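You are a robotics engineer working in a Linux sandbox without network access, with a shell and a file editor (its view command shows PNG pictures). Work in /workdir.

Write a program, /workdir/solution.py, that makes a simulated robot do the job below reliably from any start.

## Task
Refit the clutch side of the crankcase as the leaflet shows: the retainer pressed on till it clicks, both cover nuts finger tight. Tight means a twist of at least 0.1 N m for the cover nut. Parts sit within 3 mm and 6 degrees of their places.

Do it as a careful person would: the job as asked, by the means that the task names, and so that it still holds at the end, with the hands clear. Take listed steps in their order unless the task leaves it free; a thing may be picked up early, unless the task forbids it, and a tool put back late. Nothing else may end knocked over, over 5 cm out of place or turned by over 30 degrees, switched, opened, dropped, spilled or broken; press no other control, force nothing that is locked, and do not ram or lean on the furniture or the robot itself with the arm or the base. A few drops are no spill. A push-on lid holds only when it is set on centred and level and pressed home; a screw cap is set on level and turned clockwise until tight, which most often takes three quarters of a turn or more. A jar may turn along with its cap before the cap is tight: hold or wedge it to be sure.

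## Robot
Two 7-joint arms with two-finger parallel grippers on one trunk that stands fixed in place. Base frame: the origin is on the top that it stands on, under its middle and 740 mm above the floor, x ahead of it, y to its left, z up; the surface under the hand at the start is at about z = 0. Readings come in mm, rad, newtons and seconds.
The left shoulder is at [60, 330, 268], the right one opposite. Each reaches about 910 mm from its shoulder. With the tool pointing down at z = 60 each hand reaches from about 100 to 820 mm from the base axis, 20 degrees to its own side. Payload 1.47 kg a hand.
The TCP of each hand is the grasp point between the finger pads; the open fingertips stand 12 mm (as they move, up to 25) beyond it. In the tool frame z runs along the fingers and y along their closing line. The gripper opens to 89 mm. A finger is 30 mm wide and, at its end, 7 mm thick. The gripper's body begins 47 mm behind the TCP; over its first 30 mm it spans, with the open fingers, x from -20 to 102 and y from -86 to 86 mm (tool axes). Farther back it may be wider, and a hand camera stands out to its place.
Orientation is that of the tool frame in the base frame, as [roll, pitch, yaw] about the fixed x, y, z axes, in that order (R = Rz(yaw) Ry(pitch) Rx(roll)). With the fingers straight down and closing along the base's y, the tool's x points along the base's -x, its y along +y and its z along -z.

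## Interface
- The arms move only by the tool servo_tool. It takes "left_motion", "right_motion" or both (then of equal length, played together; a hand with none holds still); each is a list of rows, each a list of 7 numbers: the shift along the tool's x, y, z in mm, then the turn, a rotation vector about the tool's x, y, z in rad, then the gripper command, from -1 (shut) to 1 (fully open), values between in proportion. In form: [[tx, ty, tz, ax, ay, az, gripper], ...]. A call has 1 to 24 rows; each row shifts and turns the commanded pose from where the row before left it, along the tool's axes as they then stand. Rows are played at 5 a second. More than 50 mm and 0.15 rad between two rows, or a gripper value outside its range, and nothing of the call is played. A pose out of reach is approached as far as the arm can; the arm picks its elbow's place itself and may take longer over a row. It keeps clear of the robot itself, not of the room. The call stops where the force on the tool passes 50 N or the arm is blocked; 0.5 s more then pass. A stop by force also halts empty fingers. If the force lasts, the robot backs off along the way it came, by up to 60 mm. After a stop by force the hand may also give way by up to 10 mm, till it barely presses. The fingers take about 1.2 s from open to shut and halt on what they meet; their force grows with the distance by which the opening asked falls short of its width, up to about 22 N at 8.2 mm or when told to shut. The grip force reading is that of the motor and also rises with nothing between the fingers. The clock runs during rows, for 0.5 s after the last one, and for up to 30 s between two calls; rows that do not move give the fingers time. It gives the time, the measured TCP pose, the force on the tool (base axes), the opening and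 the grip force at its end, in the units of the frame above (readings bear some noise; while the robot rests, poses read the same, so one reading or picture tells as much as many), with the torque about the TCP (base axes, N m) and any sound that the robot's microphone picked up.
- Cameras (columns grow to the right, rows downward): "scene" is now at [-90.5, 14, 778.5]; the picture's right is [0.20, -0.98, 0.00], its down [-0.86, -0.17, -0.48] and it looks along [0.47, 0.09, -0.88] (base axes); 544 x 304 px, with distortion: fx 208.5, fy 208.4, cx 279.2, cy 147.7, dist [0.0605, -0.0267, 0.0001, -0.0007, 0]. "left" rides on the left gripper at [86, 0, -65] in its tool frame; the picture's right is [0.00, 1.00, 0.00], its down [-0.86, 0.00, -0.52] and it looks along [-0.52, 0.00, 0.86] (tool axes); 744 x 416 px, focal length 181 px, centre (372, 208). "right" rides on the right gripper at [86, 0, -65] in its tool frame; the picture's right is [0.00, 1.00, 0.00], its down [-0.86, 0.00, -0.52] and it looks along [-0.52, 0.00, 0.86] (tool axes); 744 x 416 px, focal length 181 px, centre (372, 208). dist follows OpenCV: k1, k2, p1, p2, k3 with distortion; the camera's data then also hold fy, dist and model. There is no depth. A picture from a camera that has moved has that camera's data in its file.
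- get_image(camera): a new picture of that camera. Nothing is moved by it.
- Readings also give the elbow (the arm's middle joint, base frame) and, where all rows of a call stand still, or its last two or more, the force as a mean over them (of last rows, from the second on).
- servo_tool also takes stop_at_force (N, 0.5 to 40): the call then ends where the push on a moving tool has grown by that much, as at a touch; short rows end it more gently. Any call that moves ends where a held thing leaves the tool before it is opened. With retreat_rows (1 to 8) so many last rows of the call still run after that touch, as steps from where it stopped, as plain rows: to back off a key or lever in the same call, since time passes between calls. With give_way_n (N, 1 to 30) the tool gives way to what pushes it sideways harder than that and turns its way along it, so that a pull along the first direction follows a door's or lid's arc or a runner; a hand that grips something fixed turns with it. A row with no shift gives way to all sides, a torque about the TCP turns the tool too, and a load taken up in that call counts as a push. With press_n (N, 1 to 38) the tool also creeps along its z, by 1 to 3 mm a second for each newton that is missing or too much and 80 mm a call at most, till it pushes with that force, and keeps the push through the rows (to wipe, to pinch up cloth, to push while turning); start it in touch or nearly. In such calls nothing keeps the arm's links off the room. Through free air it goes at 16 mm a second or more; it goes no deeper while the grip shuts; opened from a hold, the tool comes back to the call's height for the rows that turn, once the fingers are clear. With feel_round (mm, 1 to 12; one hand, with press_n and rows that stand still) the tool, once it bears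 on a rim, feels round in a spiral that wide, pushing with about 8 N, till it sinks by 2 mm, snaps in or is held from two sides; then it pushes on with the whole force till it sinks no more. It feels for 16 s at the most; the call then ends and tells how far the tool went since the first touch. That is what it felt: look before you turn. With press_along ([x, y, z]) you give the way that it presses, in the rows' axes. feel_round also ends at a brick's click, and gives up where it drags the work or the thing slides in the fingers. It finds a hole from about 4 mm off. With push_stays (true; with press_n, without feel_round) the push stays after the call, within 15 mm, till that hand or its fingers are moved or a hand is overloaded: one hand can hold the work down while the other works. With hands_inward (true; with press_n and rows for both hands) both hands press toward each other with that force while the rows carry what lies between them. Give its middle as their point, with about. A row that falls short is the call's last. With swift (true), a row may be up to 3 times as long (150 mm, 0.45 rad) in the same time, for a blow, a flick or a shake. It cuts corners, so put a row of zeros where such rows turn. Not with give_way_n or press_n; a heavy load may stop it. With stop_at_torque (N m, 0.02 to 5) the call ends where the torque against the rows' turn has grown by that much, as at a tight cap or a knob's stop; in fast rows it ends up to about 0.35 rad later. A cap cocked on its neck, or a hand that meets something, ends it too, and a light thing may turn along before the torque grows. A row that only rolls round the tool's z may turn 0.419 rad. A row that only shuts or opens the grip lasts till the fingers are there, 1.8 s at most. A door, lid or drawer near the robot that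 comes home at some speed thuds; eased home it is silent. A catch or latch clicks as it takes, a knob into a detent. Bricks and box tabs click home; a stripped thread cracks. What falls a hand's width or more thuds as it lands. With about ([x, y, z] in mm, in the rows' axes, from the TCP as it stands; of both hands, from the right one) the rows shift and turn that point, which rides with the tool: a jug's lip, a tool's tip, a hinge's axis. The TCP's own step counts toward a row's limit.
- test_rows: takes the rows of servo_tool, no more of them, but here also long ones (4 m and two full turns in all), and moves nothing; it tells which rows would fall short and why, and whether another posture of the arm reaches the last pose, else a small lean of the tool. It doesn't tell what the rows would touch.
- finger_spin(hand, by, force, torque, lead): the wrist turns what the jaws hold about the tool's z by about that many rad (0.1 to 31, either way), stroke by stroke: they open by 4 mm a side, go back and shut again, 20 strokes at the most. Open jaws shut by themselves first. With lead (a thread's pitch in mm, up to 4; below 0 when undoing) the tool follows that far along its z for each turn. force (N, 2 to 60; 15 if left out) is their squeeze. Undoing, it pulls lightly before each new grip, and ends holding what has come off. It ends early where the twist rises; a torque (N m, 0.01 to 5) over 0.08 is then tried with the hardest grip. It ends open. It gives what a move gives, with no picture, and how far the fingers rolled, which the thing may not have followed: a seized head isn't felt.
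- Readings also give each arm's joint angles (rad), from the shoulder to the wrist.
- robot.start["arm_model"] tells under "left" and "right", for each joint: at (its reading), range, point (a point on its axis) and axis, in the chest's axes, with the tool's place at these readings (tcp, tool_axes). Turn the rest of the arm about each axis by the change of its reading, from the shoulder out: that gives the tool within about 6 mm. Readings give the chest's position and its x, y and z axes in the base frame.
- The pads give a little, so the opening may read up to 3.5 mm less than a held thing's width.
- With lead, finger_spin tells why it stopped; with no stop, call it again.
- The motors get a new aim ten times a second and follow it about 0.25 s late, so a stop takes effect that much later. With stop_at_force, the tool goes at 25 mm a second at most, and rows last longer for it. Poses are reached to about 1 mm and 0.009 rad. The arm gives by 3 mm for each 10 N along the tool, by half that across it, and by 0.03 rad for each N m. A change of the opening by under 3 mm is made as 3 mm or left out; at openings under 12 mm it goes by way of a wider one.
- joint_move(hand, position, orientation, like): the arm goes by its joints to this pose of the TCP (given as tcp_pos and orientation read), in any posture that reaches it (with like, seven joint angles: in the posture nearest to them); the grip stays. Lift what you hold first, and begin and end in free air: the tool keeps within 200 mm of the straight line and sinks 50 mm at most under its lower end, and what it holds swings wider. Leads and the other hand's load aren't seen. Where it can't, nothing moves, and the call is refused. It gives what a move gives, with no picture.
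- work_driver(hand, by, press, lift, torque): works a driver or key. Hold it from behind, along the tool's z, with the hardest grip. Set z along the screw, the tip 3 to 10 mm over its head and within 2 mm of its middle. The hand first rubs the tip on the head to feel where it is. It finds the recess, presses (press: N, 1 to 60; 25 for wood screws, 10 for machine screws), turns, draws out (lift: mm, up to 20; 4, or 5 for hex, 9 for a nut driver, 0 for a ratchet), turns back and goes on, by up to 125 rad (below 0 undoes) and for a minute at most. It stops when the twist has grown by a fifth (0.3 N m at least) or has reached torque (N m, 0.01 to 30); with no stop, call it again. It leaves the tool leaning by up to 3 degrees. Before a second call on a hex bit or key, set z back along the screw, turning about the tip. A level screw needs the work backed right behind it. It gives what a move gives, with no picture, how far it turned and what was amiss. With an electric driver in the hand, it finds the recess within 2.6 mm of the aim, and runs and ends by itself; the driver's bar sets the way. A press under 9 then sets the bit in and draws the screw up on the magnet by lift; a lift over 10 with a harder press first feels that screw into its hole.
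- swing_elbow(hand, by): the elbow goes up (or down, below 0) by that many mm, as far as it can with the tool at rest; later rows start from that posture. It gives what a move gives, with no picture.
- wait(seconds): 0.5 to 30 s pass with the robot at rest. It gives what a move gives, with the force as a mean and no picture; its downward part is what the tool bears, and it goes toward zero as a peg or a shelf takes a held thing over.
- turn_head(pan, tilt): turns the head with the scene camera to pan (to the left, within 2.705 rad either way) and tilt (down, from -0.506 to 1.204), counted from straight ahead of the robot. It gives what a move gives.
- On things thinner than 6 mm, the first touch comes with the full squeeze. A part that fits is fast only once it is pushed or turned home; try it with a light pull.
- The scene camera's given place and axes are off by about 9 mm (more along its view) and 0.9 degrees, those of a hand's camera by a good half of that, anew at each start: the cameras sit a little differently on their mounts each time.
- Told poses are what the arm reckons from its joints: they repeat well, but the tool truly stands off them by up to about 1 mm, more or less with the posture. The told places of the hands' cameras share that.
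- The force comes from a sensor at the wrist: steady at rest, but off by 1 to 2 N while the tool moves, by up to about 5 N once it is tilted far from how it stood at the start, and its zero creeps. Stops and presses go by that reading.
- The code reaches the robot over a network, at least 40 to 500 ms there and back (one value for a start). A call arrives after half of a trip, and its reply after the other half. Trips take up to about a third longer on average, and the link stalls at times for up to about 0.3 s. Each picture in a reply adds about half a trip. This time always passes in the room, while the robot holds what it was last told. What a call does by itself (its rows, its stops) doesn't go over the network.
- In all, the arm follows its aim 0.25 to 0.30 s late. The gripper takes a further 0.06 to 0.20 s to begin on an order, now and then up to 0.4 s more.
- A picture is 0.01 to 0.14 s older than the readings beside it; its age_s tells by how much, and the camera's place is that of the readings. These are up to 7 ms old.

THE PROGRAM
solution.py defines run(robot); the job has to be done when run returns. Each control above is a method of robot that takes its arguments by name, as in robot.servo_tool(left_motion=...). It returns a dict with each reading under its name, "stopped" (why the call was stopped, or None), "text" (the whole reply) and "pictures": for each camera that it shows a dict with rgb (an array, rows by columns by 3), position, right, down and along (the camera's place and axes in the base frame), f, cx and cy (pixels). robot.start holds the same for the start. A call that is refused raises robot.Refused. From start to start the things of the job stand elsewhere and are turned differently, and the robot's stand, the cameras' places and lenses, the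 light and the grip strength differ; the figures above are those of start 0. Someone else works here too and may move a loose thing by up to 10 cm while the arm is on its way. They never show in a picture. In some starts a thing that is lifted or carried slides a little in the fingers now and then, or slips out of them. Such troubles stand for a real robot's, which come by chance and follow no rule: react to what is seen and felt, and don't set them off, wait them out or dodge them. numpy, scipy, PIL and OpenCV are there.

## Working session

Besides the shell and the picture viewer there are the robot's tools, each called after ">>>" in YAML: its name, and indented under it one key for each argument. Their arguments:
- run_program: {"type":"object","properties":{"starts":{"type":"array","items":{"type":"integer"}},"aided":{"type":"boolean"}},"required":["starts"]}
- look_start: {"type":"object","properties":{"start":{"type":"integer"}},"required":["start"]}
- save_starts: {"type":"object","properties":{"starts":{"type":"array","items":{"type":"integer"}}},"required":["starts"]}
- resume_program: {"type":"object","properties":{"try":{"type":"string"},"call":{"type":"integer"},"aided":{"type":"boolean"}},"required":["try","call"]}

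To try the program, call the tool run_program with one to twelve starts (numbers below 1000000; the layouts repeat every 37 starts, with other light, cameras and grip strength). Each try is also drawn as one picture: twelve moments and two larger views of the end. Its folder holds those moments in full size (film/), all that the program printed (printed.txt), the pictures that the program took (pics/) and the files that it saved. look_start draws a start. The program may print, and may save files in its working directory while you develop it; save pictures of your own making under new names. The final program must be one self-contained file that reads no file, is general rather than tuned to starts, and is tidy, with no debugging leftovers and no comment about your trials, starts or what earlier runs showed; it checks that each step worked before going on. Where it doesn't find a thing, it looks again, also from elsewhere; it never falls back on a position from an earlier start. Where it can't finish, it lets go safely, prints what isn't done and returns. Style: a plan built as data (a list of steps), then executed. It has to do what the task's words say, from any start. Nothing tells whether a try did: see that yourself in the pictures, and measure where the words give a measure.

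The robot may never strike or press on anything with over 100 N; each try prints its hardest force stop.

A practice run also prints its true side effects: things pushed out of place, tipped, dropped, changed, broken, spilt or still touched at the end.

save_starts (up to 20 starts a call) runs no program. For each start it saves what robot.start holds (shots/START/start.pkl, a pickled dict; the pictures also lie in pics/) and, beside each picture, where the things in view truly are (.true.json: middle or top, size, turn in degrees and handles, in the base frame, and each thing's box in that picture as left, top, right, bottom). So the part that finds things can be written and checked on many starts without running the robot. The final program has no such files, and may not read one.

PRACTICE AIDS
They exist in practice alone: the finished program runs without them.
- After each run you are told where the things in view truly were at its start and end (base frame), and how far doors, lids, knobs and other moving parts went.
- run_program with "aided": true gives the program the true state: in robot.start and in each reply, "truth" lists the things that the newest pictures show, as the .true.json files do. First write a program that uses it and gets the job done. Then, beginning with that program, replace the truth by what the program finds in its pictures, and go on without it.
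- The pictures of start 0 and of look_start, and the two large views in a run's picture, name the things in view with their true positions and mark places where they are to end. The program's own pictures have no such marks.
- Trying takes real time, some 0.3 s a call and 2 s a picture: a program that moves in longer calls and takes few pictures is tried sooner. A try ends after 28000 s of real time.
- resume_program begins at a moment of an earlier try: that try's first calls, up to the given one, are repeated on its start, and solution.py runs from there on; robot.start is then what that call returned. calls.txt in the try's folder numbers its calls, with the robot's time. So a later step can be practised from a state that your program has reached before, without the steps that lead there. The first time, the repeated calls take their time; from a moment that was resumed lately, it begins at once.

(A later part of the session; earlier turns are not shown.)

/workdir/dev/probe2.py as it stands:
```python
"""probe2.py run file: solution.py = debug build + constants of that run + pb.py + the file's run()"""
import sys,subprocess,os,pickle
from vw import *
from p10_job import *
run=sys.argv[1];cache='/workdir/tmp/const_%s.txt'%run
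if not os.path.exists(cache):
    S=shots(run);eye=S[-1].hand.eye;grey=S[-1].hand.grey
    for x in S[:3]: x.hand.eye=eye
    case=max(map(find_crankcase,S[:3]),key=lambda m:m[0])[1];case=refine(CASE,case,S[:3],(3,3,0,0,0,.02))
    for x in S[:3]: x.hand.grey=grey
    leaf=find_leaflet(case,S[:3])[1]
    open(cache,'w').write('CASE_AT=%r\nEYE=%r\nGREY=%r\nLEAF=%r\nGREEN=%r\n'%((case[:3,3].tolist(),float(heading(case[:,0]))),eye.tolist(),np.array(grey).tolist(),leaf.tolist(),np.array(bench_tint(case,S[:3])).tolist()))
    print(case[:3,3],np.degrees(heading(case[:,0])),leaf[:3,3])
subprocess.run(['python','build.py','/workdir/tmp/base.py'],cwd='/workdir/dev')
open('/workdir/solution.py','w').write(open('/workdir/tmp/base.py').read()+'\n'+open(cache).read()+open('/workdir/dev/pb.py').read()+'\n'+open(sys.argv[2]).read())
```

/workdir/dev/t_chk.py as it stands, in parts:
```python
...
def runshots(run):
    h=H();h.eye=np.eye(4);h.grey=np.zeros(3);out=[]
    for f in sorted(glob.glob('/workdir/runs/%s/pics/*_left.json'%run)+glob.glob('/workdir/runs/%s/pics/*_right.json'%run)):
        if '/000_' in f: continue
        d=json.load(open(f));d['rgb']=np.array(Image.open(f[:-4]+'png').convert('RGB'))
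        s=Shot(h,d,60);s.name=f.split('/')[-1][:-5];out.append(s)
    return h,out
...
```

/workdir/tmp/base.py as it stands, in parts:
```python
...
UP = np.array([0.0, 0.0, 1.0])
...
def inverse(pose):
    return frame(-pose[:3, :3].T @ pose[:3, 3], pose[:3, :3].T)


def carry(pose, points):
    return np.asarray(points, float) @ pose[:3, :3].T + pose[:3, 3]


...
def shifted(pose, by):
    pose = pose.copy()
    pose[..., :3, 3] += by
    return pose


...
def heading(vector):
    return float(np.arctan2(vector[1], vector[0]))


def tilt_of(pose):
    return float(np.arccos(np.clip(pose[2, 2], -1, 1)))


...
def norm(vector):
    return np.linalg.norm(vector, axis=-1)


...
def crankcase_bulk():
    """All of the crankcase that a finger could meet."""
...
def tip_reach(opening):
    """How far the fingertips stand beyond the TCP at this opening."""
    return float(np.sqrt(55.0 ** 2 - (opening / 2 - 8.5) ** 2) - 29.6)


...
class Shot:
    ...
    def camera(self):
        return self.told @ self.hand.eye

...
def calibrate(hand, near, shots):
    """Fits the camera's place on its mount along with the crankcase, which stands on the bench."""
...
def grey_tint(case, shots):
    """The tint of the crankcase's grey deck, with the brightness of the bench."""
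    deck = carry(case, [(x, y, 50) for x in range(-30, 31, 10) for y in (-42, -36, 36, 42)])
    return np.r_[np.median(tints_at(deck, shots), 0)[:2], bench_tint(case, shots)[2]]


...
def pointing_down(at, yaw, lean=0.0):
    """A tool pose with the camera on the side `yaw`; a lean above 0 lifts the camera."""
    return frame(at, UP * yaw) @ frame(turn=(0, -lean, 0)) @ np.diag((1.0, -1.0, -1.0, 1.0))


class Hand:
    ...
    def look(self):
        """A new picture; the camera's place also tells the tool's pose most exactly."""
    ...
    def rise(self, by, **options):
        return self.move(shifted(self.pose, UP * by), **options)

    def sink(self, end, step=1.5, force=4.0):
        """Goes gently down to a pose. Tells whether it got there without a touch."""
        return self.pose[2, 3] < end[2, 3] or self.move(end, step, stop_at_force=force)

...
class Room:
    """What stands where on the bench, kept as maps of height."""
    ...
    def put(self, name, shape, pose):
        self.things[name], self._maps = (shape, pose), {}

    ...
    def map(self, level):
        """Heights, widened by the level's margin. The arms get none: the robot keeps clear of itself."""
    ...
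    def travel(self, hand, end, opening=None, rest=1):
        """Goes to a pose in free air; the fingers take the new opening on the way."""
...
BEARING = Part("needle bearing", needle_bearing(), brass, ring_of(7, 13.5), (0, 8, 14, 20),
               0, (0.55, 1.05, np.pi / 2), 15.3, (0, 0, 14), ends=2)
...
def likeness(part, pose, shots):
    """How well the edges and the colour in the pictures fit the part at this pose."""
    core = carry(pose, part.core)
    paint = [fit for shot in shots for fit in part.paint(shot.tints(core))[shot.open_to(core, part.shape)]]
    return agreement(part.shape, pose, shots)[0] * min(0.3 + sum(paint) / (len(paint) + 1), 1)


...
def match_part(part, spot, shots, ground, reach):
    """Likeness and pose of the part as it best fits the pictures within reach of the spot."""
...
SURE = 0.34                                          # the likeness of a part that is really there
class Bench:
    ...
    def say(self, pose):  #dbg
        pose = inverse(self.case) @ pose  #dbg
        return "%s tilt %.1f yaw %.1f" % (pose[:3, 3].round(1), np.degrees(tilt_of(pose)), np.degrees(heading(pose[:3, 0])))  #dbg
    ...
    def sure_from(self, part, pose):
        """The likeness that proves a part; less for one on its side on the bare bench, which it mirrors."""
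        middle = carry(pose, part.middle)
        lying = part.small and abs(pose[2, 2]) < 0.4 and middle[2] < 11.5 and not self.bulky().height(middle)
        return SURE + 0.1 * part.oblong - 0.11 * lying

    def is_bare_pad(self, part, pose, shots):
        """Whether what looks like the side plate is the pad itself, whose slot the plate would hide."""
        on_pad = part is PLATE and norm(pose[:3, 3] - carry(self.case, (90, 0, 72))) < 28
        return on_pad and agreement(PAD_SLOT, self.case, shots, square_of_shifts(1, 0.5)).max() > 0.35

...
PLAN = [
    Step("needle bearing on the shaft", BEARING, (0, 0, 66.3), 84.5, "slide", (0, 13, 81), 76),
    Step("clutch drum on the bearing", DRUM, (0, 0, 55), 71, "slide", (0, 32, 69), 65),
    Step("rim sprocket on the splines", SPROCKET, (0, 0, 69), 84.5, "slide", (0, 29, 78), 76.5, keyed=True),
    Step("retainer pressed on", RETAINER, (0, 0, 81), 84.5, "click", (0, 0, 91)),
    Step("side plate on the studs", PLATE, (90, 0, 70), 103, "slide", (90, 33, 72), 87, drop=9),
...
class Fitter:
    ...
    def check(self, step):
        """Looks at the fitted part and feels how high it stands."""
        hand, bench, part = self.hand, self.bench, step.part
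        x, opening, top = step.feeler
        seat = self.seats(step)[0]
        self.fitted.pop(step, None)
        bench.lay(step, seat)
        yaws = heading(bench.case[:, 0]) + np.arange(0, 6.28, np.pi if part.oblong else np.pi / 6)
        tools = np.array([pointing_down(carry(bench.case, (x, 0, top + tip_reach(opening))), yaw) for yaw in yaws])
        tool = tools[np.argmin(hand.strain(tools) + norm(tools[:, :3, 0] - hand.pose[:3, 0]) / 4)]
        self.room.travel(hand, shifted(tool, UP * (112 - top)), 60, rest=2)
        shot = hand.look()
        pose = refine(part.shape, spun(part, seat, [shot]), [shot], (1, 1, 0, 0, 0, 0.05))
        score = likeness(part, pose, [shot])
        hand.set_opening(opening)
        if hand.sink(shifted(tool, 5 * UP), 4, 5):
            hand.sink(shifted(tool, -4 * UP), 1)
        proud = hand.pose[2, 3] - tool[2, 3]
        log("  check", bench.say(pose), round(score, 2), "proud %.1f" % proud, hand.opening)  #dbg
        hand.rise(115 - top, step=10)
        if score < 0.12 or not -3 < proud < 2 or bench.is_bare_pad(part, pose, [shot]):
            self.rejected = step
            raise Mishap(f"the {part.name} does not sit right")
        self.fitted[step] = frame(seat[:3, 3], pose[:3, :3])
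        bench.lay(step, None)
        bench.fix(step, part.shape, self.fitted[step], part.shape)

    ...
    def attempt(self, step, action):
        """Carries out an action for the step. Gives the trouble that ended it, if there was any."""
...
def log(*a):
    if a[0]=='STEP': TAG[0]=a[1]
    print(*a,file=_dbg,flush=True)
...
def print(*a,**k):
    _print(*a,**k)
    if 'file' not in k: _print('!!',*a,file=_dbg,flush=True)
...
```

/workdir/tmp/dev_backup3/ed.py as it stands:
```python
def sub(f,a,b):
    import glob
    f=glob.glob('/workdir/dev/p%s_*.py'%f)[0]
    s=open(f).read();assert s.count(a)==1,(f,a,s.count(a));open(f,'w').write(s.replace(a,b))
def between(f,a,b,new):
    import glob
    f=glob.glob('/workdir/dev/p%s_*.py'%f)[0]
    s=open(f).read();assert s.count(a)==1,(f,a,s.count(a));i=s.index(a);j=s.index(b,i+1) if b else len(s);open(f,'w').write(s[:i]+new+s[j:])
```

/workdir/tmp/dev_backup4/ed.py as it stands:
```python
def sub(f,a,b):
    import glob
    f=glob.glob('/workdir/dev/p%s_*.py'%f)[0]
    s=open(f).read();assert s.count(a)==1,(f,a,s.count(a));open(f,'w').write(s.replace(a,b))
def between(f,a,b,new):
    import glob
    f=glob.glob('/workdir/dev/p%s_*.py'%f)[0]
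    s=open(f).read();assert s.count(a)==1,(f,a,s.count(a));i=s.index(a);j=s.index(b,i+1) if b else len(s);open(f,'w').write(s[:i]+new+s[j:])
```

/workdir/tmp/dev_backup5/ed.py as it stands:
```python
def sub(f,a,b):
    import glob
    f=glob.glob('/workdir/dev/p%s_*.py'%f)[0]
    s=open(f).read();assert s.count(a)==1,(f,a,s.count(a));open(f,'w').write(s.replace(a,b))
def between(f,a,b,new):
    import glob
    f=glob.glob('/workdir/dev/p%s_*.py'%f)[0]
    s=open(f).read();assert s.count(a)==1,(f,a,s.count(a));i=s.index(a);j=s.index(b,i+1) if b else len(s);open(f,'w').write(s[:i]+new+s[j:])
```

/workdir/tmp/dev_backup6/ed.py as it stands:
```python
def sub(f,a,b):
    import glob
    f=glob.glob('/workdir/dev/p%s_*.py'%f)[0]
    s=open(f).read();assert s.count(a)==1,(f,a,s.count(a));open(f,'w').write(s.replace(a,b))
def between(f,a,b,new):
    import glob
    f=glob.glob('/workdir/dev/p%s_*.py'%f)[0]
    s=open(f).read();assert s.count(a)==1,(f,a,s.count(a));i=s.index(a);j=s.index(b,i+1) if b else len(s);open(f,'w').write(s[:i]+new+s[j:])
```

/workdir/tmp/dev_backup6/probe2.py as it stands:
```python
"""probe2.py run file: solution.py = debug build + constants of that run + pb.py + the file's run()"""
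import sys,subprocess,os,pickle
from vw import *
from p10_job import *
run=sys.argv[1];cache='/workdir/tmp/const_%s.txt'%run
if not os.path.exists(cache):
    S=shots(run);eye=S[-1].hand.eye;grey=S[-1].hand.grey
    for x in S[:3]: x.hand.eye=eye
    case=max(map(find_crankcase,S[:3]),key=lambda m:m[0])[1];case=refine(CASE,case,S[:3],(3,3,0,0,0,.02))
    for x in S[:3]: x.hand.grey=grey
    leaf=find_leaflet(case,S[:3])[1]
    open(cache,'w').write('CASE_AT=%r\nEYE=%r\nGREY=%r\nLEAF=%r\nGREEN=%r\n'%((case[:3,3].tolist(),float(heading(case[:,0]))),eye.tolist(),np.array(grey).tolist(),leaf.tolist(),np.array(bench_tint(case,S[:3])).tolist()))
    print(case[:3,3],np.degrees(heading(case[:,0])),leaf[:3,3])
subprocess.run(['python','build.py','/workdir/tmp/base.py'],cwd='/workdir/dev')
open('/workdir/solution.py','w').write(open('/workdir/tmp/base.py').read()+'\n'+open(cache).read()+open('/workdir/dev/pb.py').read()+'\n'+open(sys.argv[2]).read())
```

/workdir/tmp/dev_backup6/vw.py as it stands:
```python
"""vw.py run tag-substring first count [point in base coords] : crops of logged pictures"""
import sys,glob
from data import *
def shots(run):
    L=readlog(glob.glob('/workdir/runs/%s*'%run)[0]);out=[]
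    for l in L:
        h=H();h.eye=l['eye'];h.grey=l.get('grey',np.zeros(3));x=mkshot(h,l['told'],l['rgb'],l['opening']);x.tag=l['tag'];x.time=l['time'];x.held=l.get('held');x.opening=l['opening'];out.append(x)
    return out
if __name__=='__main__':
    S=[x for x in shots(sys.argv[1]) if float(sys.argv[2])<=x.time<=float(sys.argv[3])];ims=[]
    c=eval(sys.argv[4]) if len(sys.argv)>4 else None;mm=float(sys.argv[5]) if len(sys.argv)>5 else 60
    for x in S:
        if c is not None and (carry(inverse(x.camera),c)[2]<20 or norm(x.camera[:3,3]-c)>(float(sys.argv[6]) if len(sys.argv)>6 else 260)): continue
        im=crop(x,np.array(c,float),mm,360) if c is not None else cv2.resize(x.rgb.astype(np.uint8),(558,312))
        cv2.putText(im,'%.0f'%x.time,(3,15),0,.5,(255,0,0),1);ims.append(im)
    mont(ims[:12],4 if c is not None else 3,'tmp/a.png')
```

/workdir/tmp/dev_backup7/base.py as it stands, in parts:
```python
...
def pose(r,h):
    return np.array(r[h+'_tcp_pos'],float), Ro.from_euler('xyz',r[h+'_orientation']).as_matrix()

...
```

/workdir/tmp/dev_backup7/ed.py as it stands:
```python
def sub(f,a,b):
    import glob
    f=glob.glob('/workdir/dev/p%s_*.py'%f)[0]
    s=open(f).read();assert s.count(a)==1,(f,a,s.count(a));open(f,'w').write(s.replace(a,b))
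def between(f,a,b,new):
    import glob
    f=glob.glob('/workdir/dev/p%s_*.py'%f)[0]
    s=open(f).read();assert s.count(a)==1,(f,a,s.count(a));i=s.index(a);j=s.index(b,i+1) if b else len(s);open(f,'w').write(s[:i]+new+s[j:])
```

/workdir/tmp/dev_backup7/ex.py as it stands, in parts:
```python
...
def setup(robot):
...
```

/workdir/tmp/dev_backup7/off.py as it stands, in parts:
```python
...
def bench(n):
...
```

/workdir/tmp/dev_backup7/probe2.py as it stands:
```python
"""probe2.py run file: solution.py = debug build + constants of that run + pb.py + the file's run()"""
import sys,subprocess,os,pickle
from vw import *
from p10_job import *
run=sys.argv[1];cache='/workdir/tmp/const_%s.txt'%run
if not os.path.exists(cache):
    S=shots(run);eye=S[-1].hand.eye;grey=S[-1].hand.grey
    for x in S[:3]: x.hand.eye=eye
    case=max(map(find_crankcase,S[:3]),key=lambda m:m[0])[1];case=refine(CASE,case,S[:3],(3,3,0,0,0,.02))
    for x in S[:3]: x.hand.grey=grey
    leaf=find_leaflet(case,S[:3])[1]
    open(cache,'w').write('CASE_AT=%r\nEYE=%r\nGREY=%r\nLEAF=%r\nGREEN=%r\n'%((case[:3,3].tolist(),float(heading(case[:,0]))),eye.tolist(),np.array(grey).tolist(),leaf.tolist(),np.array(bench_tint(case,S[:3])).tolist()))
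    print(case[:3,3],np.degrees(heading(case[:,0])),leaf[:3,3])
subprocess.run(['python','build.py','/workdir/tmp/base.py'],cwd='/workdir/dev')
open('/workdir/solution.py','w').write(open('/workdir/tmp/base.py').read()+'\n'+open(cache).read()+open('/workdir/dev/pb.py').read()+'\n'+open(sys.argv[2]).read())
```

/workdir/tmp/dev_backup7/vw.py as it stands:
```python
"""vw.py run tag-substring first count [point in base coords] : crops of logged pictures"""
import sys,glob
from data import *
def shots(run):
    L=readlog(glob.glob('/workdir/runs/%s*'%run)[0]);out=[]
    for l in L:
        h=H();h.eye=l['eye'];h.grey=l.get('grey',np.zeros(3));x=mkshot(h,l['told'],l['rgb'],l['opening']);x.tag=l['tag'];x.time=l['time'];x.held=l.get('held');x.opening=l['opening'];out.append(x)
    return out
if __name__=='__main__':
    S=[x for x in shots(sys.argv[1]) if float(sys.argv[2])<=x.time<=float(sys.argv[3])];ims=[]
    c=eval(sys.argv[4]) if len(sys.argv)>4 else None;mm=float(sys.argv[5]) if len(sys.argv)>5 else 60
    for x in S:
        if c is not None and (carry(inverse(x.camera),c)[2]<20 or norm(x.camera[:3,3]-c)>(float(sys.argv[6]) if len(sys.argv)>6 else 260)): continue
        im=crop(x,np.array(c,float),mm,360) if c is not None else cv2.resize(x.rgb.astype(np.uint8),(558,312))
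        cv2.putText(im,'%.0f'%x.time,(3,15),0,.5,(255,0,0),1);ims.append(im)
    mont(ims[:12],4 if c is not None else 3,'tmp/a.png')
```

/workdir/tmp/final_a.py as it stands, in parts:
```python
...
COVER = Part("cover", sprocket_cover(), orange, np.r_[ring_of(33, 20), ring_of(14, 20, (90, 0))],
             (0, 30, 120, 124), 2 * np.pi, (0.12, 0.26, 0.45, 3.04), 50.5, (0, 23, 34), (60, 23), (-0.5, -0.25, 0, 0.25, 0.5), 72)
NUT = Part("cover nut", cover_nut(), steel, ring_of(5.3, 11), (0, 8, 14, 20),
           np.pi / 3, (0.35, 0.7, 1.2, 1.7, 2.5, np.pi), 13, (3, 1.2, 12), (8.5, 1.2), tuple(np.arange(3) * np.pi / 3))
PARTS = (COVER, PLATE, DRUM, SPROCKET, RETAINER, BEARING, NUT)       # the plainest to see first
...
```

```bash
cd /workdir/dev; export OMP_NUM_THREADS=1; python - <<'EOF'
from ed import *
sub(10,'''        if score < 0.12 or not -3 < proud < 2 or bench.is_bare_pad(part, pose, [shot]):
''','''        felt = proud > -3 or part is BEARING             # the fingertips may slip past its thin wall
        if score < 0.16 or not felt or proud > 2 or bench.is_bare_pad(part, pose, [shot]):
''')
sub(8,'''        """The likeness that proves a part; less for one on its side on the bare bench, which it mirrors."""
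''','''        """The likeness that proves a part; less for one on its side on the bare bench, which it mirrors,
        and for the bearing with the shaft in its bore."""
''')
sub(8,'''        return SURE + 0.1 * part.oblong - 0.11 * lying
''','''        filled = part is BEARING and norm((middle - self.case[:3, 3])[:2]) < 3
        return SURE + 0.1 * part.oblong - 0.11 * (lying or filled)
''')
EOF
python - <<'EOF'
from t_chk import *
h,S=runshots('058_start1046')
case=max(map(find_crankcase,S[:3]),key=lambda m:m[0])[1]
case=calibrate(h,case,S[:3]);h.grey=grey_tint(case,S[:3])
g=Room();g.put('case',crankcase_bulk(),case)
spot=carry(case,(0,0,73.3))
near=[s for s in S if norm(s.camera[:3,3]-spot)<175 and s.name>'072']
for a,b in zip(near,near[1:]):
    for sh in ([a],[a,b]):
        sc,p=match_part(BEARING,spot,sh,g,9)
        print([s.name for s in sh],round(sc,2),[round(likeness(BEARING,p,[s]),2) for s in sh],carry(inverse(case),p[:3,3]).round(1),round(tilt_of(p),2))
EOF
```

```text
['072_left'] 0.23 [np.float64(0.27)] [-1.3 -5.4 81.6] 1.58
['072_left', '082_left'] 0.2 [np.float64(0.23), np.float64(0.21)] [-1.3  9.6 89.2] 1.55
['082_left'] 0.51 [np.float64(0.56)] [-0.9  1.3 71.7] 0.0
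['082_left', '085_left'] 0.21 [np.float64(0.5), np.float64(0.24)] [ 8.1 -1.  67.1] 0.55
['085_left'] 0.31 [np.float64(0.31)] [-0.4 -1.8 70.3] 0.0
['085_left', '089_left'] 0.13 [np.float64(0.23), np.float64(0.37)] [ 7.9 -1.  66.4] 0.5
['089_left'] 0.38 [np.float64(0.38)] [-2.3  2.8 72.2] 0.0
['089_left', '093_left'] 0.21 [np.float64(0.41), np.float64(0.37)] [ 5.2 -7.4 64.8] 0.58
['093_left'] 0.47 [np.float64(0.58)] [ 3.2  3.  60.2] 0.0
['093_left', '096_left'] 0.44 [np.float64(0.19), np.float64(0.51)] [-7.6 -2.3 79.6] 1.1
['096_left'] 0.3 [np.float64(0.53)] [-9.  -3.  76.1] 1.06
['096_left', '103_left'] 0.31 [np.float64(0.57), np.float64(0.05)] [-7.5 -4.2 64.6] 0.54
['103_left'] 0.16 [np.float64(0.2)] [17.   6.1 75. ] 1.57
['103_left', '111_left'] 0.36 [np.float64(0.05), np.float64(0.57)] [ 0.4 -0.2 68.1] 0.0
['111_left'] 0.53 [np.float64(0.57)] [ 0.7 -0.4 72.3] 0.0
['111_left', '119_left'] 0.19 [np.float64(0.45), np.float64(0.52)] [ 0.  -5.5 70.9] 0.51
['119_left'] 0.23 [np.float64(0.35)] [ 5.2  0.2 69.1] 0.49
['119_left', '123_left'] 0.13 [np.float64(0.53), np.float64(0.37)] [ 0.5 -5.3 70.4] 0.47
['123_left'] 0.52 [np.float64(0.59)] [ 0.4 -1.3 71.3] 0.0
['123_left', '130_left'] 0.22 [np.float64(0.43), np.float64(0.05)] [-4.3  0.8 66.7] 0.47
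['130_left'] 0.09 [np.float64(0.13)] [ 3.3 10.  65.4] 0.37
['130_left', '216_left'] 0.12 [np.float64(0.04), np.float64(0.22)] [-5.2  0.6 71. ] 1.61
['216_left'] 0.19 [np.float64(0.23)] [-3.2 -4.4 72.7] 1.55
['216_left', '219_left'] 0.19 [np.float64(0.23), np.float64(0.0)] [-3.2 -4.4 72.7] 1.55
['219_left'] -0.03 [np.float64(0.0)] [12.7  0.1 60. ] 0.0
['219_left', '226_left'] -0.04 [np.float64(0.0), np.float64(-0.01)] [13.  -0.  59.9] 0.0
['226_left'] -0.04 [np.float64(-0.01)] [13.  -0.  59.9] 0.0
['226_left', '256_left'] -0.04 [np.float64(-0.01), np.float64(-0.0)] [13.   0.1 60. ] 0.0
['256_left'] -0.04 [np.float64(-0.01)] [12.9  0.3 60. ] 0.0
['256_left', '266_left'] 0.26 [np.float64(0.02), np.float64(0.27)] [ 4.1 -0.  65.8] 0.0
['266_left'] 0.25 [np.float64(0.35)] [ 1.3  1.3 62.9] 0.53
['266_left', '274_left'] 0.4 [np.float64(0.23), np.float64(0.52)] [ 0.4 -0.1 67. ] 0.0
['274_left'] 0.47 [np.float64(0.53)] [-0.6  1.2 71.4] 0.0
['274_left', '277_left'] 0.35 [np.float64(0.34), np.float64(0.38)] [ 3.4  4.8 70.8] 0.54
['277_left'] 0.35 [np.float64(0.35)] [-2.7 -4.  73.7] 0.0
['277_left', '282_left'] 0.18 [np.float64(0.13), np.float64(0.3)] [-5.6 -4.4 78.5] 0.99
['282_left'] 0.27 [np.float64(0.27)] [ 2.8  4.2 73.2] 0.0
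['282_left', '287_left'] 0.31 [np.float64(0.26), np.float64(0.31)] [ 1.2  2.1 68.9] 0.0
['287_left'] 0.23 [np.float64(0.31)] [ -5.5 -10.1  80.9] 1.49
['287_left', '312_left'] 0.14 [np.float64(0.07), np.float64(0.31)] [-1.3  2.9 82.2] 1.43
['312_left'] 0.28 [np.float64(0.32)] [-2.7 -1.8 94.6] 1.63
['312_left', '321_left'] 0.1 [np.float64(0.15), np.float64(0.14)] [ 6.8 -8.4 71. ] 0.6
['321_left'] 0.1 [np.float64(0.26)] [  3.7 -17.1  63.7] 1.04
['321_left', '332_left'] 0.09 [np.float64(0.22), np.float64(0.57)] [ 3.3 -4.9 71.8] 0.53
['332_left'] 0.55 [np.float64(0.61)] [-0.7  1.  71.4] 0.0
['332_left', '336_left'] 0.41 [np.float64(0.6), np.float64(0.2)] [-0.3  0.3 69.2] 0.0
['336_left'] 0.29 [np.float64(0.33)] [-8.2  1.3 74.5] 0.52
['336_left', '339_left'] 0.2 [np.float64(0.23), np.float64(0.21)] [-8.4  1.9 73.1] 0.64
['339_left'] 0.31 [np.float64(0.31)] [-4.6 -5.6 75.8] 0.0
['339_left', '351_left'] 0.36 [np.float64(0.29), np.float64(0.43)] [ 4.3  3.8 68.5] 0.56
['351_left'] 0.59 [np.float64(0.61)] [-1.2  0.5 72.6] 0.0
['351_left', '356_left'] 0.16 [np.float64(0.43), np.float64(0.48)] [-4.5 -2.7 71.1] 0.48
['356_left'] 0.52 [np.float64(0.52)] [ 1.7  0.7 72.5] 0.0
['356_left', '359_left'] 0.26 [np.float64(0.49), np.float64(0.36)] [-0.1  0.1 66.6] 0.0
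['359_left'] 0.29 [np.float64(0.38)] [-2.   1.9 70.7] 0.0
['359_left', '363_left'] 0.11 [np.float64(0.27), np.float64(0.22)] [  5.4 -14.8  68.1] 1.09
['363_left'] 0.39 [np.float64(0.48)] [ 2.5  2.8 60.8] 0.0
['363_left', '366_left'] 0.39 [np.float64(0.23), np.float64(0.59)] [ 0.9  0.6 67.9] 0.0
['366_left'] 0.59 [np.float64(0.59)] [ 1.   0.7 68.1] 0.0
['366_left', '381_left'] 0.27 [np.float64(0.39), np.float64(0.25)] [-7.5 -2.4 66.5] 0.5
['381_left'] 0.58 [np.float64(0.58)] [-1.1 -0.8 72. ] 0.0
['381_left', '389_left'] 0.4 [np.float64(0.54), np.float64(0.23)] [ 0.2 -0.6 66.8] 0.0
['389_left'] 0.2 [np.float64(0.24)] [ -6.8 -10.3  69.4] 1.57
['389_left', '394_left'] 0.24 [np.float64(0.18), np.float64(0.34)] [-6.8  0.6 83.8] 1.57
['394_left'] 0.3 [np.float64(0.34)] [ 6.9 -1.3 83.4] 1.57
['394_left', '419_left'] 0.19 [np.float64(0.11), np.float64(0.22)] [-0.5 -0.7 82.9] 0.0
['419_left'] 0.3 [np.float64(0.34)] [ 3.1 -2.7 74.9] 1.55
['419_left', '428_left'] 0.18 [np.float64(0.35), np.float64(0.09)] [-1.   1.  81.8] 1.58
```

```bash
cd /workdir/dev; cp ../tmp/dev_backup7/p8_bench.py p8_bench.py; python - <<'EOF'
from ed import *
sub(7,'''             (0, 30, 120, 124), 2 * np.pi, (0.12, 0.26, 0.45, 3.04), 50.5, (0, 23, 34), (60, 23), (-0.5, -0.25, 0, 0.25, 0.5), 72)
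''','''             (0, 30, 120, 124), 2 * np.pi, (0.12, 0.26, 0.45, 3.04), 50.5, (0, 23, 34), (60, 23),
             closing=(-0.5, -0.25, 0, 0.25, 0.5), reach=72)
''')
EOF
python build.py final; diff ../tmp/final_a.py ../solution.py; cp ../solution.py ../tmp/final_b.py
```

```text
2089 lines
1076c1076,1077
<              (0, 30, 120, 124), 2 * np.pi, (0.12, 0.26, 0.45, 3.04), 50.5, (0, 23, 34), (60, 23), (-0.5, -0.25, 0, 0.25, 0.5), 72)
---
>              (0, 30, 120, 124), 2 * np.pi, (0.12, 0.26, 0.45, 3.04), 50.5, (0, 23, 34), (60, 23),
>              closing=(-0.5, -0.25, 0, 0.25, 0.5), reach=72)
1957c1958,1959
<         if score < 0.12 or not -3 < proud < 2 or bench.is_bare_pad(part, pose, [shot]):
---
>         felt = proud > -3 or part is BEARING             # the fingertips may slip past its thin wall
>         if score < 0.16 or not felt or proud > 2 or bench.is_bare_pad(part, pose, [shot]):
```

>>> run_program:
  starts: [1046,1050,1051,1052,1053,1054,1055,1056]

```text
start 1046: the program ran to its end; ended at 1076 s after 566 calls; force stops 0; side effects: none; picture: runs/063_start1046/film.png
truly, at the start (base frame, mm): needle bearing middle [372.0, 495.0, 7.0], turned -97.0 degrees; clutch drum middle [500.0, 622.0, 13.0], turned -76.0 degrees; rim sprocket middle [738.0, 455.0, 4.0], turned 91.0 degrees; steel side plate middle [181.0, 109.0, 23.0], turned -138.0 degrees; sprocket cover middle [206.0, -63.0, 18.0], turned 33.0 degrees; push-on retainer middle [472.0, 201.0, 5.0], turned -44.0 degrees; cover nut middle [213.0, 306.0, 6.0], turned -79.0 degrees; cover nut middle [-68.0, 146.0, 6.0], turned -91.0 degrees; clutch leaflet middle [624.0, 87.0, 133.0], turned -144.0 degrees; square parts board middle [554.0, 458.0,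 8.0], turned -135.0 degrees; narrow parts board middle [148.0, 79.0, 11.0], turned -138.0 degrees
truly, at the end (base frame, mm): needle bearing middle [395.0, 320.0, 74.0], turned -114.0 degrees; clutch drum middle [395.0, 320.0, 68.0], turned -14.0 degrees; rim sprocket middle [738.0, 455.0, 4.0], turned 91.0 degrees; steel side plate middle [181.0, 109.0, 23.0], turned -138.0 degrees; sprocket cover middle [206.0, -63.0, 18.0], turned 33.0 degrees; push-on retainer middle [472.0, 201.0, 5.0], turned -44.0 degrees; cover nut middle [213.0, 306.0, 6.0], turned -79.0 degrees; cover nut middle [-68.0, 146.0, 6.0], turned -91.0 degrees
clutch drum on the bearing: the clutch drum does not sit right
clutch drum on the bearing: the clutch drum does not sit right
clutch drum on the bearing: the clutch drum does not sit right
clutch drum on the bearing: the clutch drum does not sit right
clutch drum on the bearing: the clutch drum does not sit right
clutch drum on the bearing: the clutch drum does not sit right
clutch drum on the bearing: the clutch drum does not sit right
clutch drum on the bearing: the clutch drum does not sit right
Not done: clutch drum on the bearing; rim sprocket on the splines; retainer pressed on; side plate on the studs; cover on the studs; first cover nut tight; second cover nut tight

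start 1050: the program ran to its end; ended at 899 s after 272 calls; force stops 0; side effects: none; picture: runs/063_start1050/film.png
truly, at the start (base frame, mm): needle bearing middle [706.0, 426.0, 7.0], turned 35.0 degrees; clutch drum middle [410.0, 538.0, 13.0], turned -27.0 degrees; rim sprocket middle [770.0, 447.0, 4.0], turned 173.0 degrees; steel side plate middle [244.0, 324.0, 23.0], turned -111.0 degrees; sprocket cover middle [367.0, 33.0, 18.0], turned 152.0 degrees; push-on retainer middle [333.0, 429.0, 5.0], turned 60.0 degrees; cover nut middle [427.0, 255.0, 14.0], turned 31.0 degrees; cover nut middle [177.0, 145.0, 6.0], turned -73.0 degrees; clutch leaflet middle [692.0, 167.0, 133.0], turned -134.0 degrees; narrow parts board middle [228.0, 283.0, 11.0], turned -111.0 degrees
truly, at the end (base frame, mm): steel side plate middle [401.0, 326.0, 71.0], turned -135.0 degrees; sprocket cover middle [441.0, 365.0, 89.0], turned -135.0 degrees; cover nut middle [416.0, 341.0, 101.0], turned 73.0 degrees; cover nut middle [387.0, 313.0, 101.0], turned -49.0 degrees; narrow parts board middle [228.0, 283.0, 11.0], turned -111.0 degrees; clutch leaflet middle [692.0, 167.0, 133.0], turned -134.0 degrees; square parts board middle [624.0, 528.0, 8.0], turned -135.0 degrees
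All is fitted and checked.

start 1051: the program ran to its end; ended at 1195 s after 450 calls; force stops 0; side effects: none; picture: runs/063_start1051/film.png
truly, at the start (base frame, mm): needle bearing middle [570.0, 218.0, 7.0], turned 1.0 degrees; clutch drum middle [430.0, 586.0, 18.0], turned -115.0 degrees; rim sprocket middle [525.0, 427.0, 14.0], turned 71.0 degrees; steel side plate middle [154.0, 197.0, 23.0], turned -155.0 degrees; sprocket cover middle [193.0, -97.0, 18.0], turned 43.0 degrees; push-on retainer middle [307.0, 390.0, 5.0], turned -7.0 degrees; cover nut middle [459.0, 156.0, 6.0], turned 102.0 degrees; cover nut middle [228.0, 305.0, 6.0], turned 55.0 degrees; clutch leaflet middle [558.0, 6.0, 133.0], turned -138.0 degrees; square parts board middle [520.0, 520.0, 8.0], turned -113.0 degrees
truly, at the end (base frame, mm): steel side plate middle [331.0, 256.0, 71.0], turned -135.0 degrees; sprocket cover middle [370.0, 294.0, 89.0], turned -135.0 degrees; cover nut middle [317.0, 242.0, 101.0], turned -4.0 degrees; cover nut middle [345.0, 270.0, 101.0], turned -62.0 degrees; narrow parts board middle [115.0, 178.0, 11.0], turned -155.0 degrees; clutch leaflet middle [558.0, 6.0, 133.0], turned -138.0 degrees; square parts board middle [520.0, 520.0, 8.0], turned -113.0 degrees
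second cover nut tight: it did not come tight
All is fitted and checked.

start 1052: the program ran to its end; ended at 2436 s after 938 calls; force stops 0; side effects: none; picture: runs/063_start1052/film.png
truly, at the start (base frame, mm): needle bearing middle [644.0, 302.0, 7.0], turned -69.0 degrees; clutch drum middle [359.0, 427.0, 13.0], turned 20.0 degrees; rim sprocket middle [749.0, 442.0, 4.0], turned -101.0 degrees; steel side plate middle [234.0, 270.0, 23.0], turned -161.0 degrees; sprocket cover middle [344.0, -13.0, 18.0], turned -49.0 degrees; push-on retainer middle [387.0, 161.0, 5.0], turned -5.0 degrees; cover nut middle [457.0, 107.0, 6.0], turned 87.0 degrees; cover nut middle [362.0, 120.0, 6.0], turned -90.0 degrees; clutch leaflet middle [733.0, 176.0, 133.0], turned -136.0 degrees; square parts board middle [624.0, 528.0, 8.0], turned -135.0 degrees
truly, at the end (base frame, mm): clutch drum middle [464.0, 390.0, 68.0], turned -75.0 degrees; rim sprocket middle [464.0, 390.0, 73.0], turned -75.0 degrees; steel side plate middle [401.0, 326.0, 71.0], turned -135.0 degrees; sprocket cover middle [605.0, 306.0, 16.0], turned -154.0 degrees; push-on retainer middle [465.0, 390.0, 86.0], turned -48.0 degrees
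retainer pressed on: it slipped out of the fingers
retainer pressed on: it slipped out of the fingers
retainer pressed on: the fingers missed it
cover on the studs: it slipped out of the fingers
cover on the studs: it could not be gripped squarely
cover on the studs: it could not be gripped squarely
cover on the studs: it could not be gripped squarely
cover on the studs: it could not be gripped squarely
cover on the studs: it could not be gripped squarely
cover on the studs: it could not be gripped squarely
cover on the studs: it could not be gripped squarely
Not done: cover on the studs; first cover nut tight; second cover nut tight

start 1053: the program ran to its end; ended at 1325 s after 555 calls; force stops 0; side effects: none; picture: runs/063_start1053/film.png
truly, at the start (base frame, mm): needle bearing middle [670.0, 319.0, 7.0], turned -171.0 degrees; clutch drum middle [554.0, 451.0, 22.0], turned -17.0 degrees; rim sprocket middle [739.0, 509.0, 11.0], turned -42.0 degrees; steel side plate middle [170.0, 272.0, 23.0], turned -137.0 degrees; sprocket cover middle [228.0, 45.0, 18.0], turned 6.0 degrees; push-on retainer middle [670.0, 419.0, 5.0], turned -145.0 degrees; cover nut middle [335.0, 409.0, 6.0], turned 91.0 degrees; cover nut middle [532.0, 251.0, 6.0], turned 69.0 degrees; clutch leaflet middle [742.0, 174.0, 133.0], turned -128.0 degrees; square parts board middle [624.0, 528.0, 8.0], turned -135.0 degrees
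truly, at the end (base frame, mm): steel side plate middle [401.0, 326.0, 71.0], turned -135.0 degrees; sprocket cover middle [441.0, 364.0, 89.0], turned -135.0 degrees; cover nut middle [416.0, 341.0, 101.0], turned 13.0 degrees; cover nut middle [387.0, 313.0, 101.0], turned 71.0 degrees; narrow parts board middle [158.0, 223.0, 11.0], turned -147.0 degrees; square parts board middle [624.0, 528.0, 8.0], turned -135.0 degrees; clutch leaflet middle [742.0, 174.0, 133.0], turned -128.0 degrees
side plate on the studs: something is in the fingers' way
side plate on the studs: the arm could not get there
side plate on the studs: something is in the fingers' way
side plate on the studs: something is in the fingers' way
side plate on the studs: the fingers missed it
All is fitted and checked.

start 1054: the program ran to its end; ended at 989 s after 312 calls; force stops 0; side effects: none; picture: runs/063_start1054/film.png
truly, at the start (base frame, mm): needle bearing middle [789.0, 494.0, 7.0], turned 118.0 degrees; clutch drum middle [827.0, 596.0, 13.0], turned 128.0 degrees; rim sprocket middle [715.0, 517.0, 4.0], turned -78.0 degrees; steel side plate middle [322.0, 296.0, 23.0], turned -129.0 degrees; sprocket cover middle [473.0, 85.0, 18.0], turned 43.0 degrees; push-on retainer middle [698.0, 588.0, 15.0], turned -93.0 degrees; cover nut middle [339.0, 467.0, 6.0], turned -47.0 degrees; cover nut middle [283.0, 413.0, 6.0], turned 50.0 degrees; narrow parts board middle [294.0, 262.0, 11.0], turned -129.0 degrees
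truly, at the end (base frame, mm): sprocket cover middle [512.0, 435.0, 89.0], turned -135.0 degrees; cover nut middle [486.0, 412.0, 101.0], turned -93.0 degrees; cover nut middle [458.0, 383.0, 101.0], turned 12.0 degrees; narrow parts board middle [294.0, 262.0, 11.0], turned -129.0 degrees; square parts board middle [636.0, 638.0, 8.0], turned -131.0 degrees; clutch leaflet middle [823.0, 292.0, 133.0], turned -124.0 degrees
clutch drum on the bearing: it slipped out of the fingers
All is fitted and checked.

start 1055: the program ran to its end; ended at 964 s after 339 calls; force stops 0; side effects: none; picture: runs/063_start1055/film.png
truly, at the start (base frame, mm): needle bearing middle [375.0, 472.0, 7.0], turned 137.0 degrees; clutch drum middle [750.0, 572.0, 23.0], turned -28.0 degrees; rim sprocket middle [607.0, 522.0, 11.0], turned -142.0 degrees; steel side plate middle [314.0, 282.0, 23.0], turned -139.0 degrees; sprocket cover middle [369.0, 125.0, 18.0], turned -127.0 degrees; push-on retainer middle [376.0, 572.0, 5.0], turned -151.0 degrees; cover nut middle [304.0, 484.0, 6.0], turned -112.0 degrees; cover nut middle [211.0, 463.0, 6.0], turned -61.0 degrees; clutch leaflet middle [656.0, 106.0, 133.0], turned -129.0 degrees; narrow parts board middle [280.0, 253.0, 11.0], turned -139.0 degrees
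truly, at the end (base frame, mm): sprocket cover middle [512.0, 435.0, 89.0], turned -135.0 degrees; cover nut middle [486.0, 412.0, 101.0], turned -154.0 degrees; cover nut middle [458.0, 383.0, 101.0], turned -109.0 degrees; narrow parts board middle [280.0, 253.0, 11.0], turned -139.0 degrees; clutch leaflet middle [656.0, 106.0, 133.0], turned -129.0 degrees; square parts board middle [777.0, 549.0, 8.0], turned -132.0 degrees
All is fitted and checked.

start 1056: the program ran to its end; ended at 919 s after 326 calls; force stops 0; side effects: none; picture: runs/063_start1056/film.png
truly, at the start (base frame, mm): needle bearing middle [279.0, 542.0, 17.0], turned -45.0 degrees; clutch drum middle [367.0, 460.0, 18.0], turned -34.0 degrees; rim sprocket middle [166.0, 495.0, 13.0], turned 56.0 degrees; steel side plate middle [105.0, 158.0, 23.0], turned -87.0 degrees; sprocket cover middle [403.0, -100.0, 18.0], turned 165.0 degrees; push-on retainer middle [403.0, 621.0, 5.0], turned 144.0 degrees; cover nut middle [406.0, 294.0, 6.0], turned -39.0 degrees; cover nut middle [420.0, 173.0, 6.0], turned -121.0 degrees; clutch leaflet middle [560.0, 346.0, 133.0], turned -93.0 degrees; square parts board middle [255.0, 504.0, 8.0], turned -89.0 degrees; narrow parts board middle [107.0, 114.0, 11.0], turned -87.0 degrees
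truly, at the end (base frame, mm): steel side plate middle [253.0, 214.0, 71.0], turned -91.0 degrees; sprocket cover middle [254.0, 270.0, 89.0], turned -90.0 degrees; cover nut middle [253.0, 195.0, 101.0], turned -138.0 degrees; cover nut middle [253.0, 235.0, 101.0], turned -17.0 degrees; narrow parts board middle [107.0, 114.0, 11.0], turned -87.0 degrees; clutch leaflet middle [560.0, 346.0, 133.0], turned -93.0 degrees; square parts board middle [255.0, 504.0, 8.0], turned -89.0 degrees
All is fitted and checked.
```

```bash
cd /workdir/dev; sed -n 56,100p ../runs/063_start1046/calls.txt | tr '\n' ';'; cat > ../tmp/pr8.py <<'EOF'
def run(robot):
    b, f = setup(robot, 1); h = b.hand
    h.rise(30)
    _n = h.note
    def note(r):
        _n(r); log("   ", b.say(h.pose), h.opening, h.force, (r.get("stopped") or "")[:60], h.offset)
    h.note = note
    f.attempt(PLAN[1], lambda: f.check(PLAN[1]))
    for (x, y, z), op in (((90, 0, 70), 33), ((0, 0, 69), 32), ((0, -130, 0), 0), ((0, -130, 0), 60)):
        tool = pointing_down(carry(b.case, (x, y, z + tip_reach(op))), heading(b.case[:3, 3] - h.shoulder) + (0 if x == 0 else heading(b.case[:, 0]) + np.pi - heading(b.case[:3, 3] - h.shoulder)))
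        b.room.travel(h, shifted(tool, 40 * UP), op, rest=3); h.look()
        h.sink(shifted(tool, 5 * UP), 4, 5); h.sink(shifted(tool, -9 * UP), 1)
        log("FELT", x, y, z, op, "proud %.1f" % (h.pose[2, 3] - tool[2, 3]))
        h.rise(45, step=10)
EOF
python probe2.py 058_start1046 ../tmp/pr8.py; grep -E "left_tcp_pos|chest" -i ../runs/063_start1046/printed.txt | head -3
```

```text
56 133.7 s get_image;57 135.8 s servo_tool;58 138.1 s servo_tool;59 141.0 s servo_tool;60 142.7 s servo_tool;61 143.0 s test_rows;62 146.9 s servo_tool;63 147.1 s get_image;64 148.3 s test_rows;65 153.8 s servo_tool;66 155.5 s swing_elbow;67 155.7 s get_image;68 158.2 s test_rows;69 162.5 s servo_tool;70 162.7 s get_image;71 164.6 s servo_tool;72 166.3 s servo_tool;73 168.4 s servo_tool;74 170.4 s servo_tool;75 170.6 s get_image;76 172.9 s servo_tool;77 173.2 s test_rows;78 177.3 s servo_tool;79 177.5 s get_image;80 179.1 s servo_tool;81 180.8 s servo_tool;82 187.2 s servo_tool;83 188.3 s servo_tool;84 189.8 s servo_tool;85 191.5 s servo_tool;86 193.3 s servo_tool;87 193.4 s get_image;88 195.4 s servo_tool;89 198.3 s servo_tool;90 201.2 s servo_tool;91 203.1 s servo_tool;92 204.8 s servo_tool;93 205.1 s test_rows;94 209.0 s servo_tool;95 209.2 s get_image;96 210.7 s test_rows;97 214.2 s servo_tool;98 214.4 s get_image;99 217.3 s test_rows;100 219.7 s servo_tool;2146 lines
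```

View /workdir/runs/063_start1052/film.png

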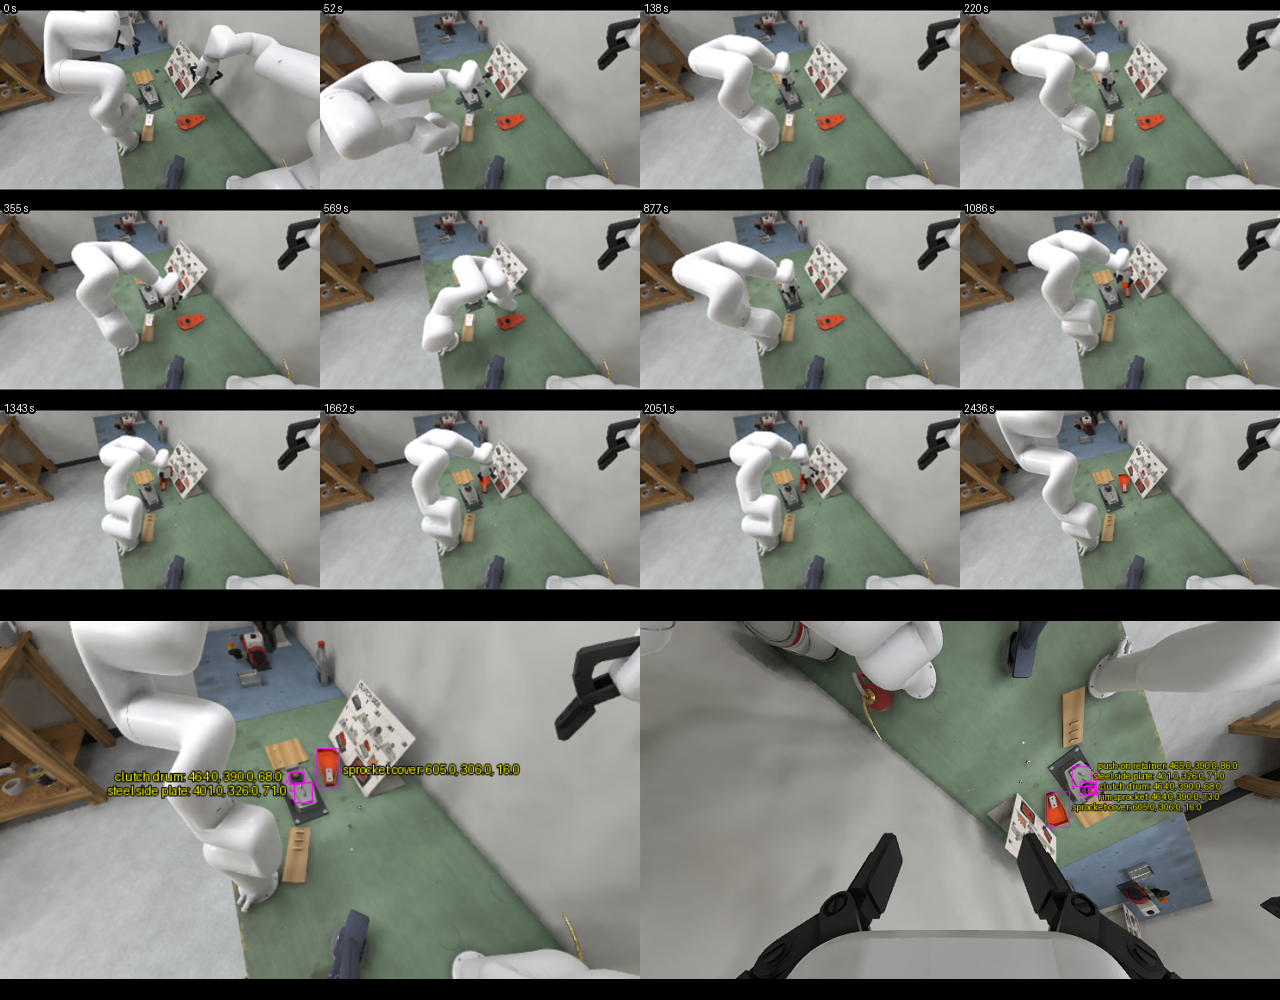

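>>> resume_program:
  try: "063_start1046"
  call: 85

```text
start 1046: the program ran to its end; ended at 247 s after 28 calls; force stops 0; side effects: none; picture: runs/064_start1046/film.png
truly, at the start (base frame, mm): needle bearing middle [372.0, 495.0, 7.0], turned -97.0 degrees; clutch drum middle [500.0, 622.0, 13.0], turned -76.0 degrees; rim sprocket middle [738.0, 455.0, 4.0], turned 91.0 degrees; steel side plate middle [181.0, 109.0, 23.0], turned -138.0 degrees; sprocket cover middle [206.0, -63.0, 18.0], turned 33.0 degrees; push-on retainer middle [472.0, 201.0, 5.0], turned -44.0 degrees; cover nut middle [213.0, 306.0, 6.0], turned -79.0 degrees; cover nut middle [-68.0, 146.0, 6.0], turned -91.0 degrees; clutch leaflet middle [624.0, 87.0, 133.0], turned -144.0 degrees; square parts board middle [554.0, 458.0, 8.0], turned -135.0 degrees; narrow parts board middle [148.0, 79.0, 11.0], turned -138.0 degrees
truly, at the end (base frame, mm): needle bearing middle [395.0, 320.0, 74.0], turned -124.0 degrees; clutch drum middle [395.0, 319.0, 68.0], turned -76.0 degrees; rim sprocket middle [738.0, 455.0, 4.0], turned 91.0 degrees; steel side plate middle [181.0, 109.0, 23.0], turned -138.0 degrees; sprocket cover middle [206.0, -63.0, 18.0], turned 33.0 degrees; push-on retainer middle [472.0, 201.0, 5.0], turned -44.0 degrees; cover nut middle [213.0, 306.0, 6.0], turned -79.0 degrees; cover nut middle [-68.0, 146.0, 6.0], turned -91.0 degrees; square parts board middle [554.0, 458.0, 8.0], turned -135.0 degrees; narrow parts board middle [148.0, 79.0, 11.0], turned -138.0 degrees; clutch leaflet middle [624.0, 87.0, 133.0], turned -144.0 degrees
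clutch drum on the bearing: the clutch drum does not sit right
```

```bash
cd /workdir; cut -c1-190 runs/064*/debug.txt
```

```text
    [  0.3   0.3 136.6] tilt 179.8 yaw 149.9 59.7 [-0.2  0.  -0.2]  [0. 0. 0.]
    [  1.   -1.1 133.7] tilt 179.8 yaw 150.0 31.6 [-0.2  0.  -0.1]  [-1.47  0.5  -2.99]
    [ 0.1  0.3 98.7] tilt 179.8 yaw 150.0 31.6 [ 0.1 -0.1 -0.3]  [-1.47  0.5  -2.99]
    [-0.   0.  90.7] tilt 179.7 yaw 150.0 31.6 [-0.4  0.1  0.6] stopped in row 10 (left hand): the force on the tool changed [-1.47  0.5  -2.99]
  check [-0.3  0.2 55. ] tilt 0.0 yaw -0.8 0.58 proud -3.2 31.6
    [ -0.2   0.2 137. ] tilt 179.7 yaw 149.9 31.6 [-0.2  0.1 -0.3]  [-1.47  0.5  -2.99]
!! clutch drum on the bearing: the clutch drum does not sit right
    [ 90.2   0.2 134.4] tilt 179.9 yaw -179.9 31.6 [ 0.   0.2 -0.2]  [-1.47  0.5  -2.99]
    [ 89.4  -0.  100.2] tilt 179.9 yaw -179.9 31.6 [-0.4 -0.3 -0.1]  [-1.29 -0.25 -3.03]
    [89.6  0.3 92.1] tilt 179.9 yaw -179.9 31.6 [-0.6  0.   0.6] stopped in row 11 (left hand): the force on the tool changed [-1.29 -0.25 -3.03]
FELT 90 0 70 33 proud -2.7
    [ 89.9   0.2 136.7] tilt 180.0 yaw -179.9 31.6 [-0.2  0.3 -0.4]  [-1.29 -0.25 -3.03]
    [ -0.7   0.1 134.6] tilt 179.6 yaw 133.4 31.6 [-0.2  0.  -0.4]  [-1.29 -0.25 -3.03]
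    [ 0.5 -0.3 98.5] tilt 179.8 yaw 134.0 31.6 [-0.3  0.1  0. ]  [-1.48  0.81 -3.18]
    [ 0.8 -0.1 90.6] tilt 179.8 yaw 133.5 31.6 [-0.7  0.2  0.2] stopped in row 12 (left hand): the force on the tool changed [-1.48  0.81 -3.18]
FELT 0 0 69 32 proud -3.3
    [  0.7  -0.3 136.1] tilt 179.8 yaw 133.5 31.6 [0.1 0.2 0.1]  [-1.48  0.81 -3.18]
    [  -0. -130.   64.] tilt 179.9 yaw 133.9 0.0 [-0.1  0.1 -0.1]  [-1.48  0.81 -3.18]
    [   0.2 -129.9   29.8] tilt 179.9 yaw 133.9 0.0 [-0.2  0.1  0. ]  [-1.37  0.79 -3.26]
    [  -0.  -129.9   21.3] tilt 179.8 yaw 133.6 0.0 [-0.3  0.1  0.6] stopped in row 13 (left hand): the force on the tool changed [-1.37  0.79 -3.26]
FELT 0 -130 0 0 proud -3.4
    [   0.3 -130.    65.9] tilt 179.9 yaw 133.6 0.0 [-0.1 -0.1 -0.3]  [-1.37  0.79 -3.26]
    [  -0.3 -129.6   61.7] tilt 179.8 yaw 133.6 59.7 [-0.2  0.  -0.3]  [-1.37  0.79 -3.26]
    [  -0.4 -129.8   25.3] tilt 179.8 yaw 133.6 59.7 [-0.1  0.3  0.1]  [-1.6   0.93 -3.12]
    [  -0.9 -129.8   18.5] tilt 179.8 yaw 133.6 59.7 [-0.5  0.1  0.5] stopped in row 10 (left hand): the force on the tool changed [-1.6   0.93 -3.12]
FELT 0 -130 0 60 proud -2.5
    [  -0.  -130.2   63. ] tilt 179.7 yaw 133.6 59.7 [-0.1  0.3 -0.2]  [-1.6   0.93 -3.12]
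```

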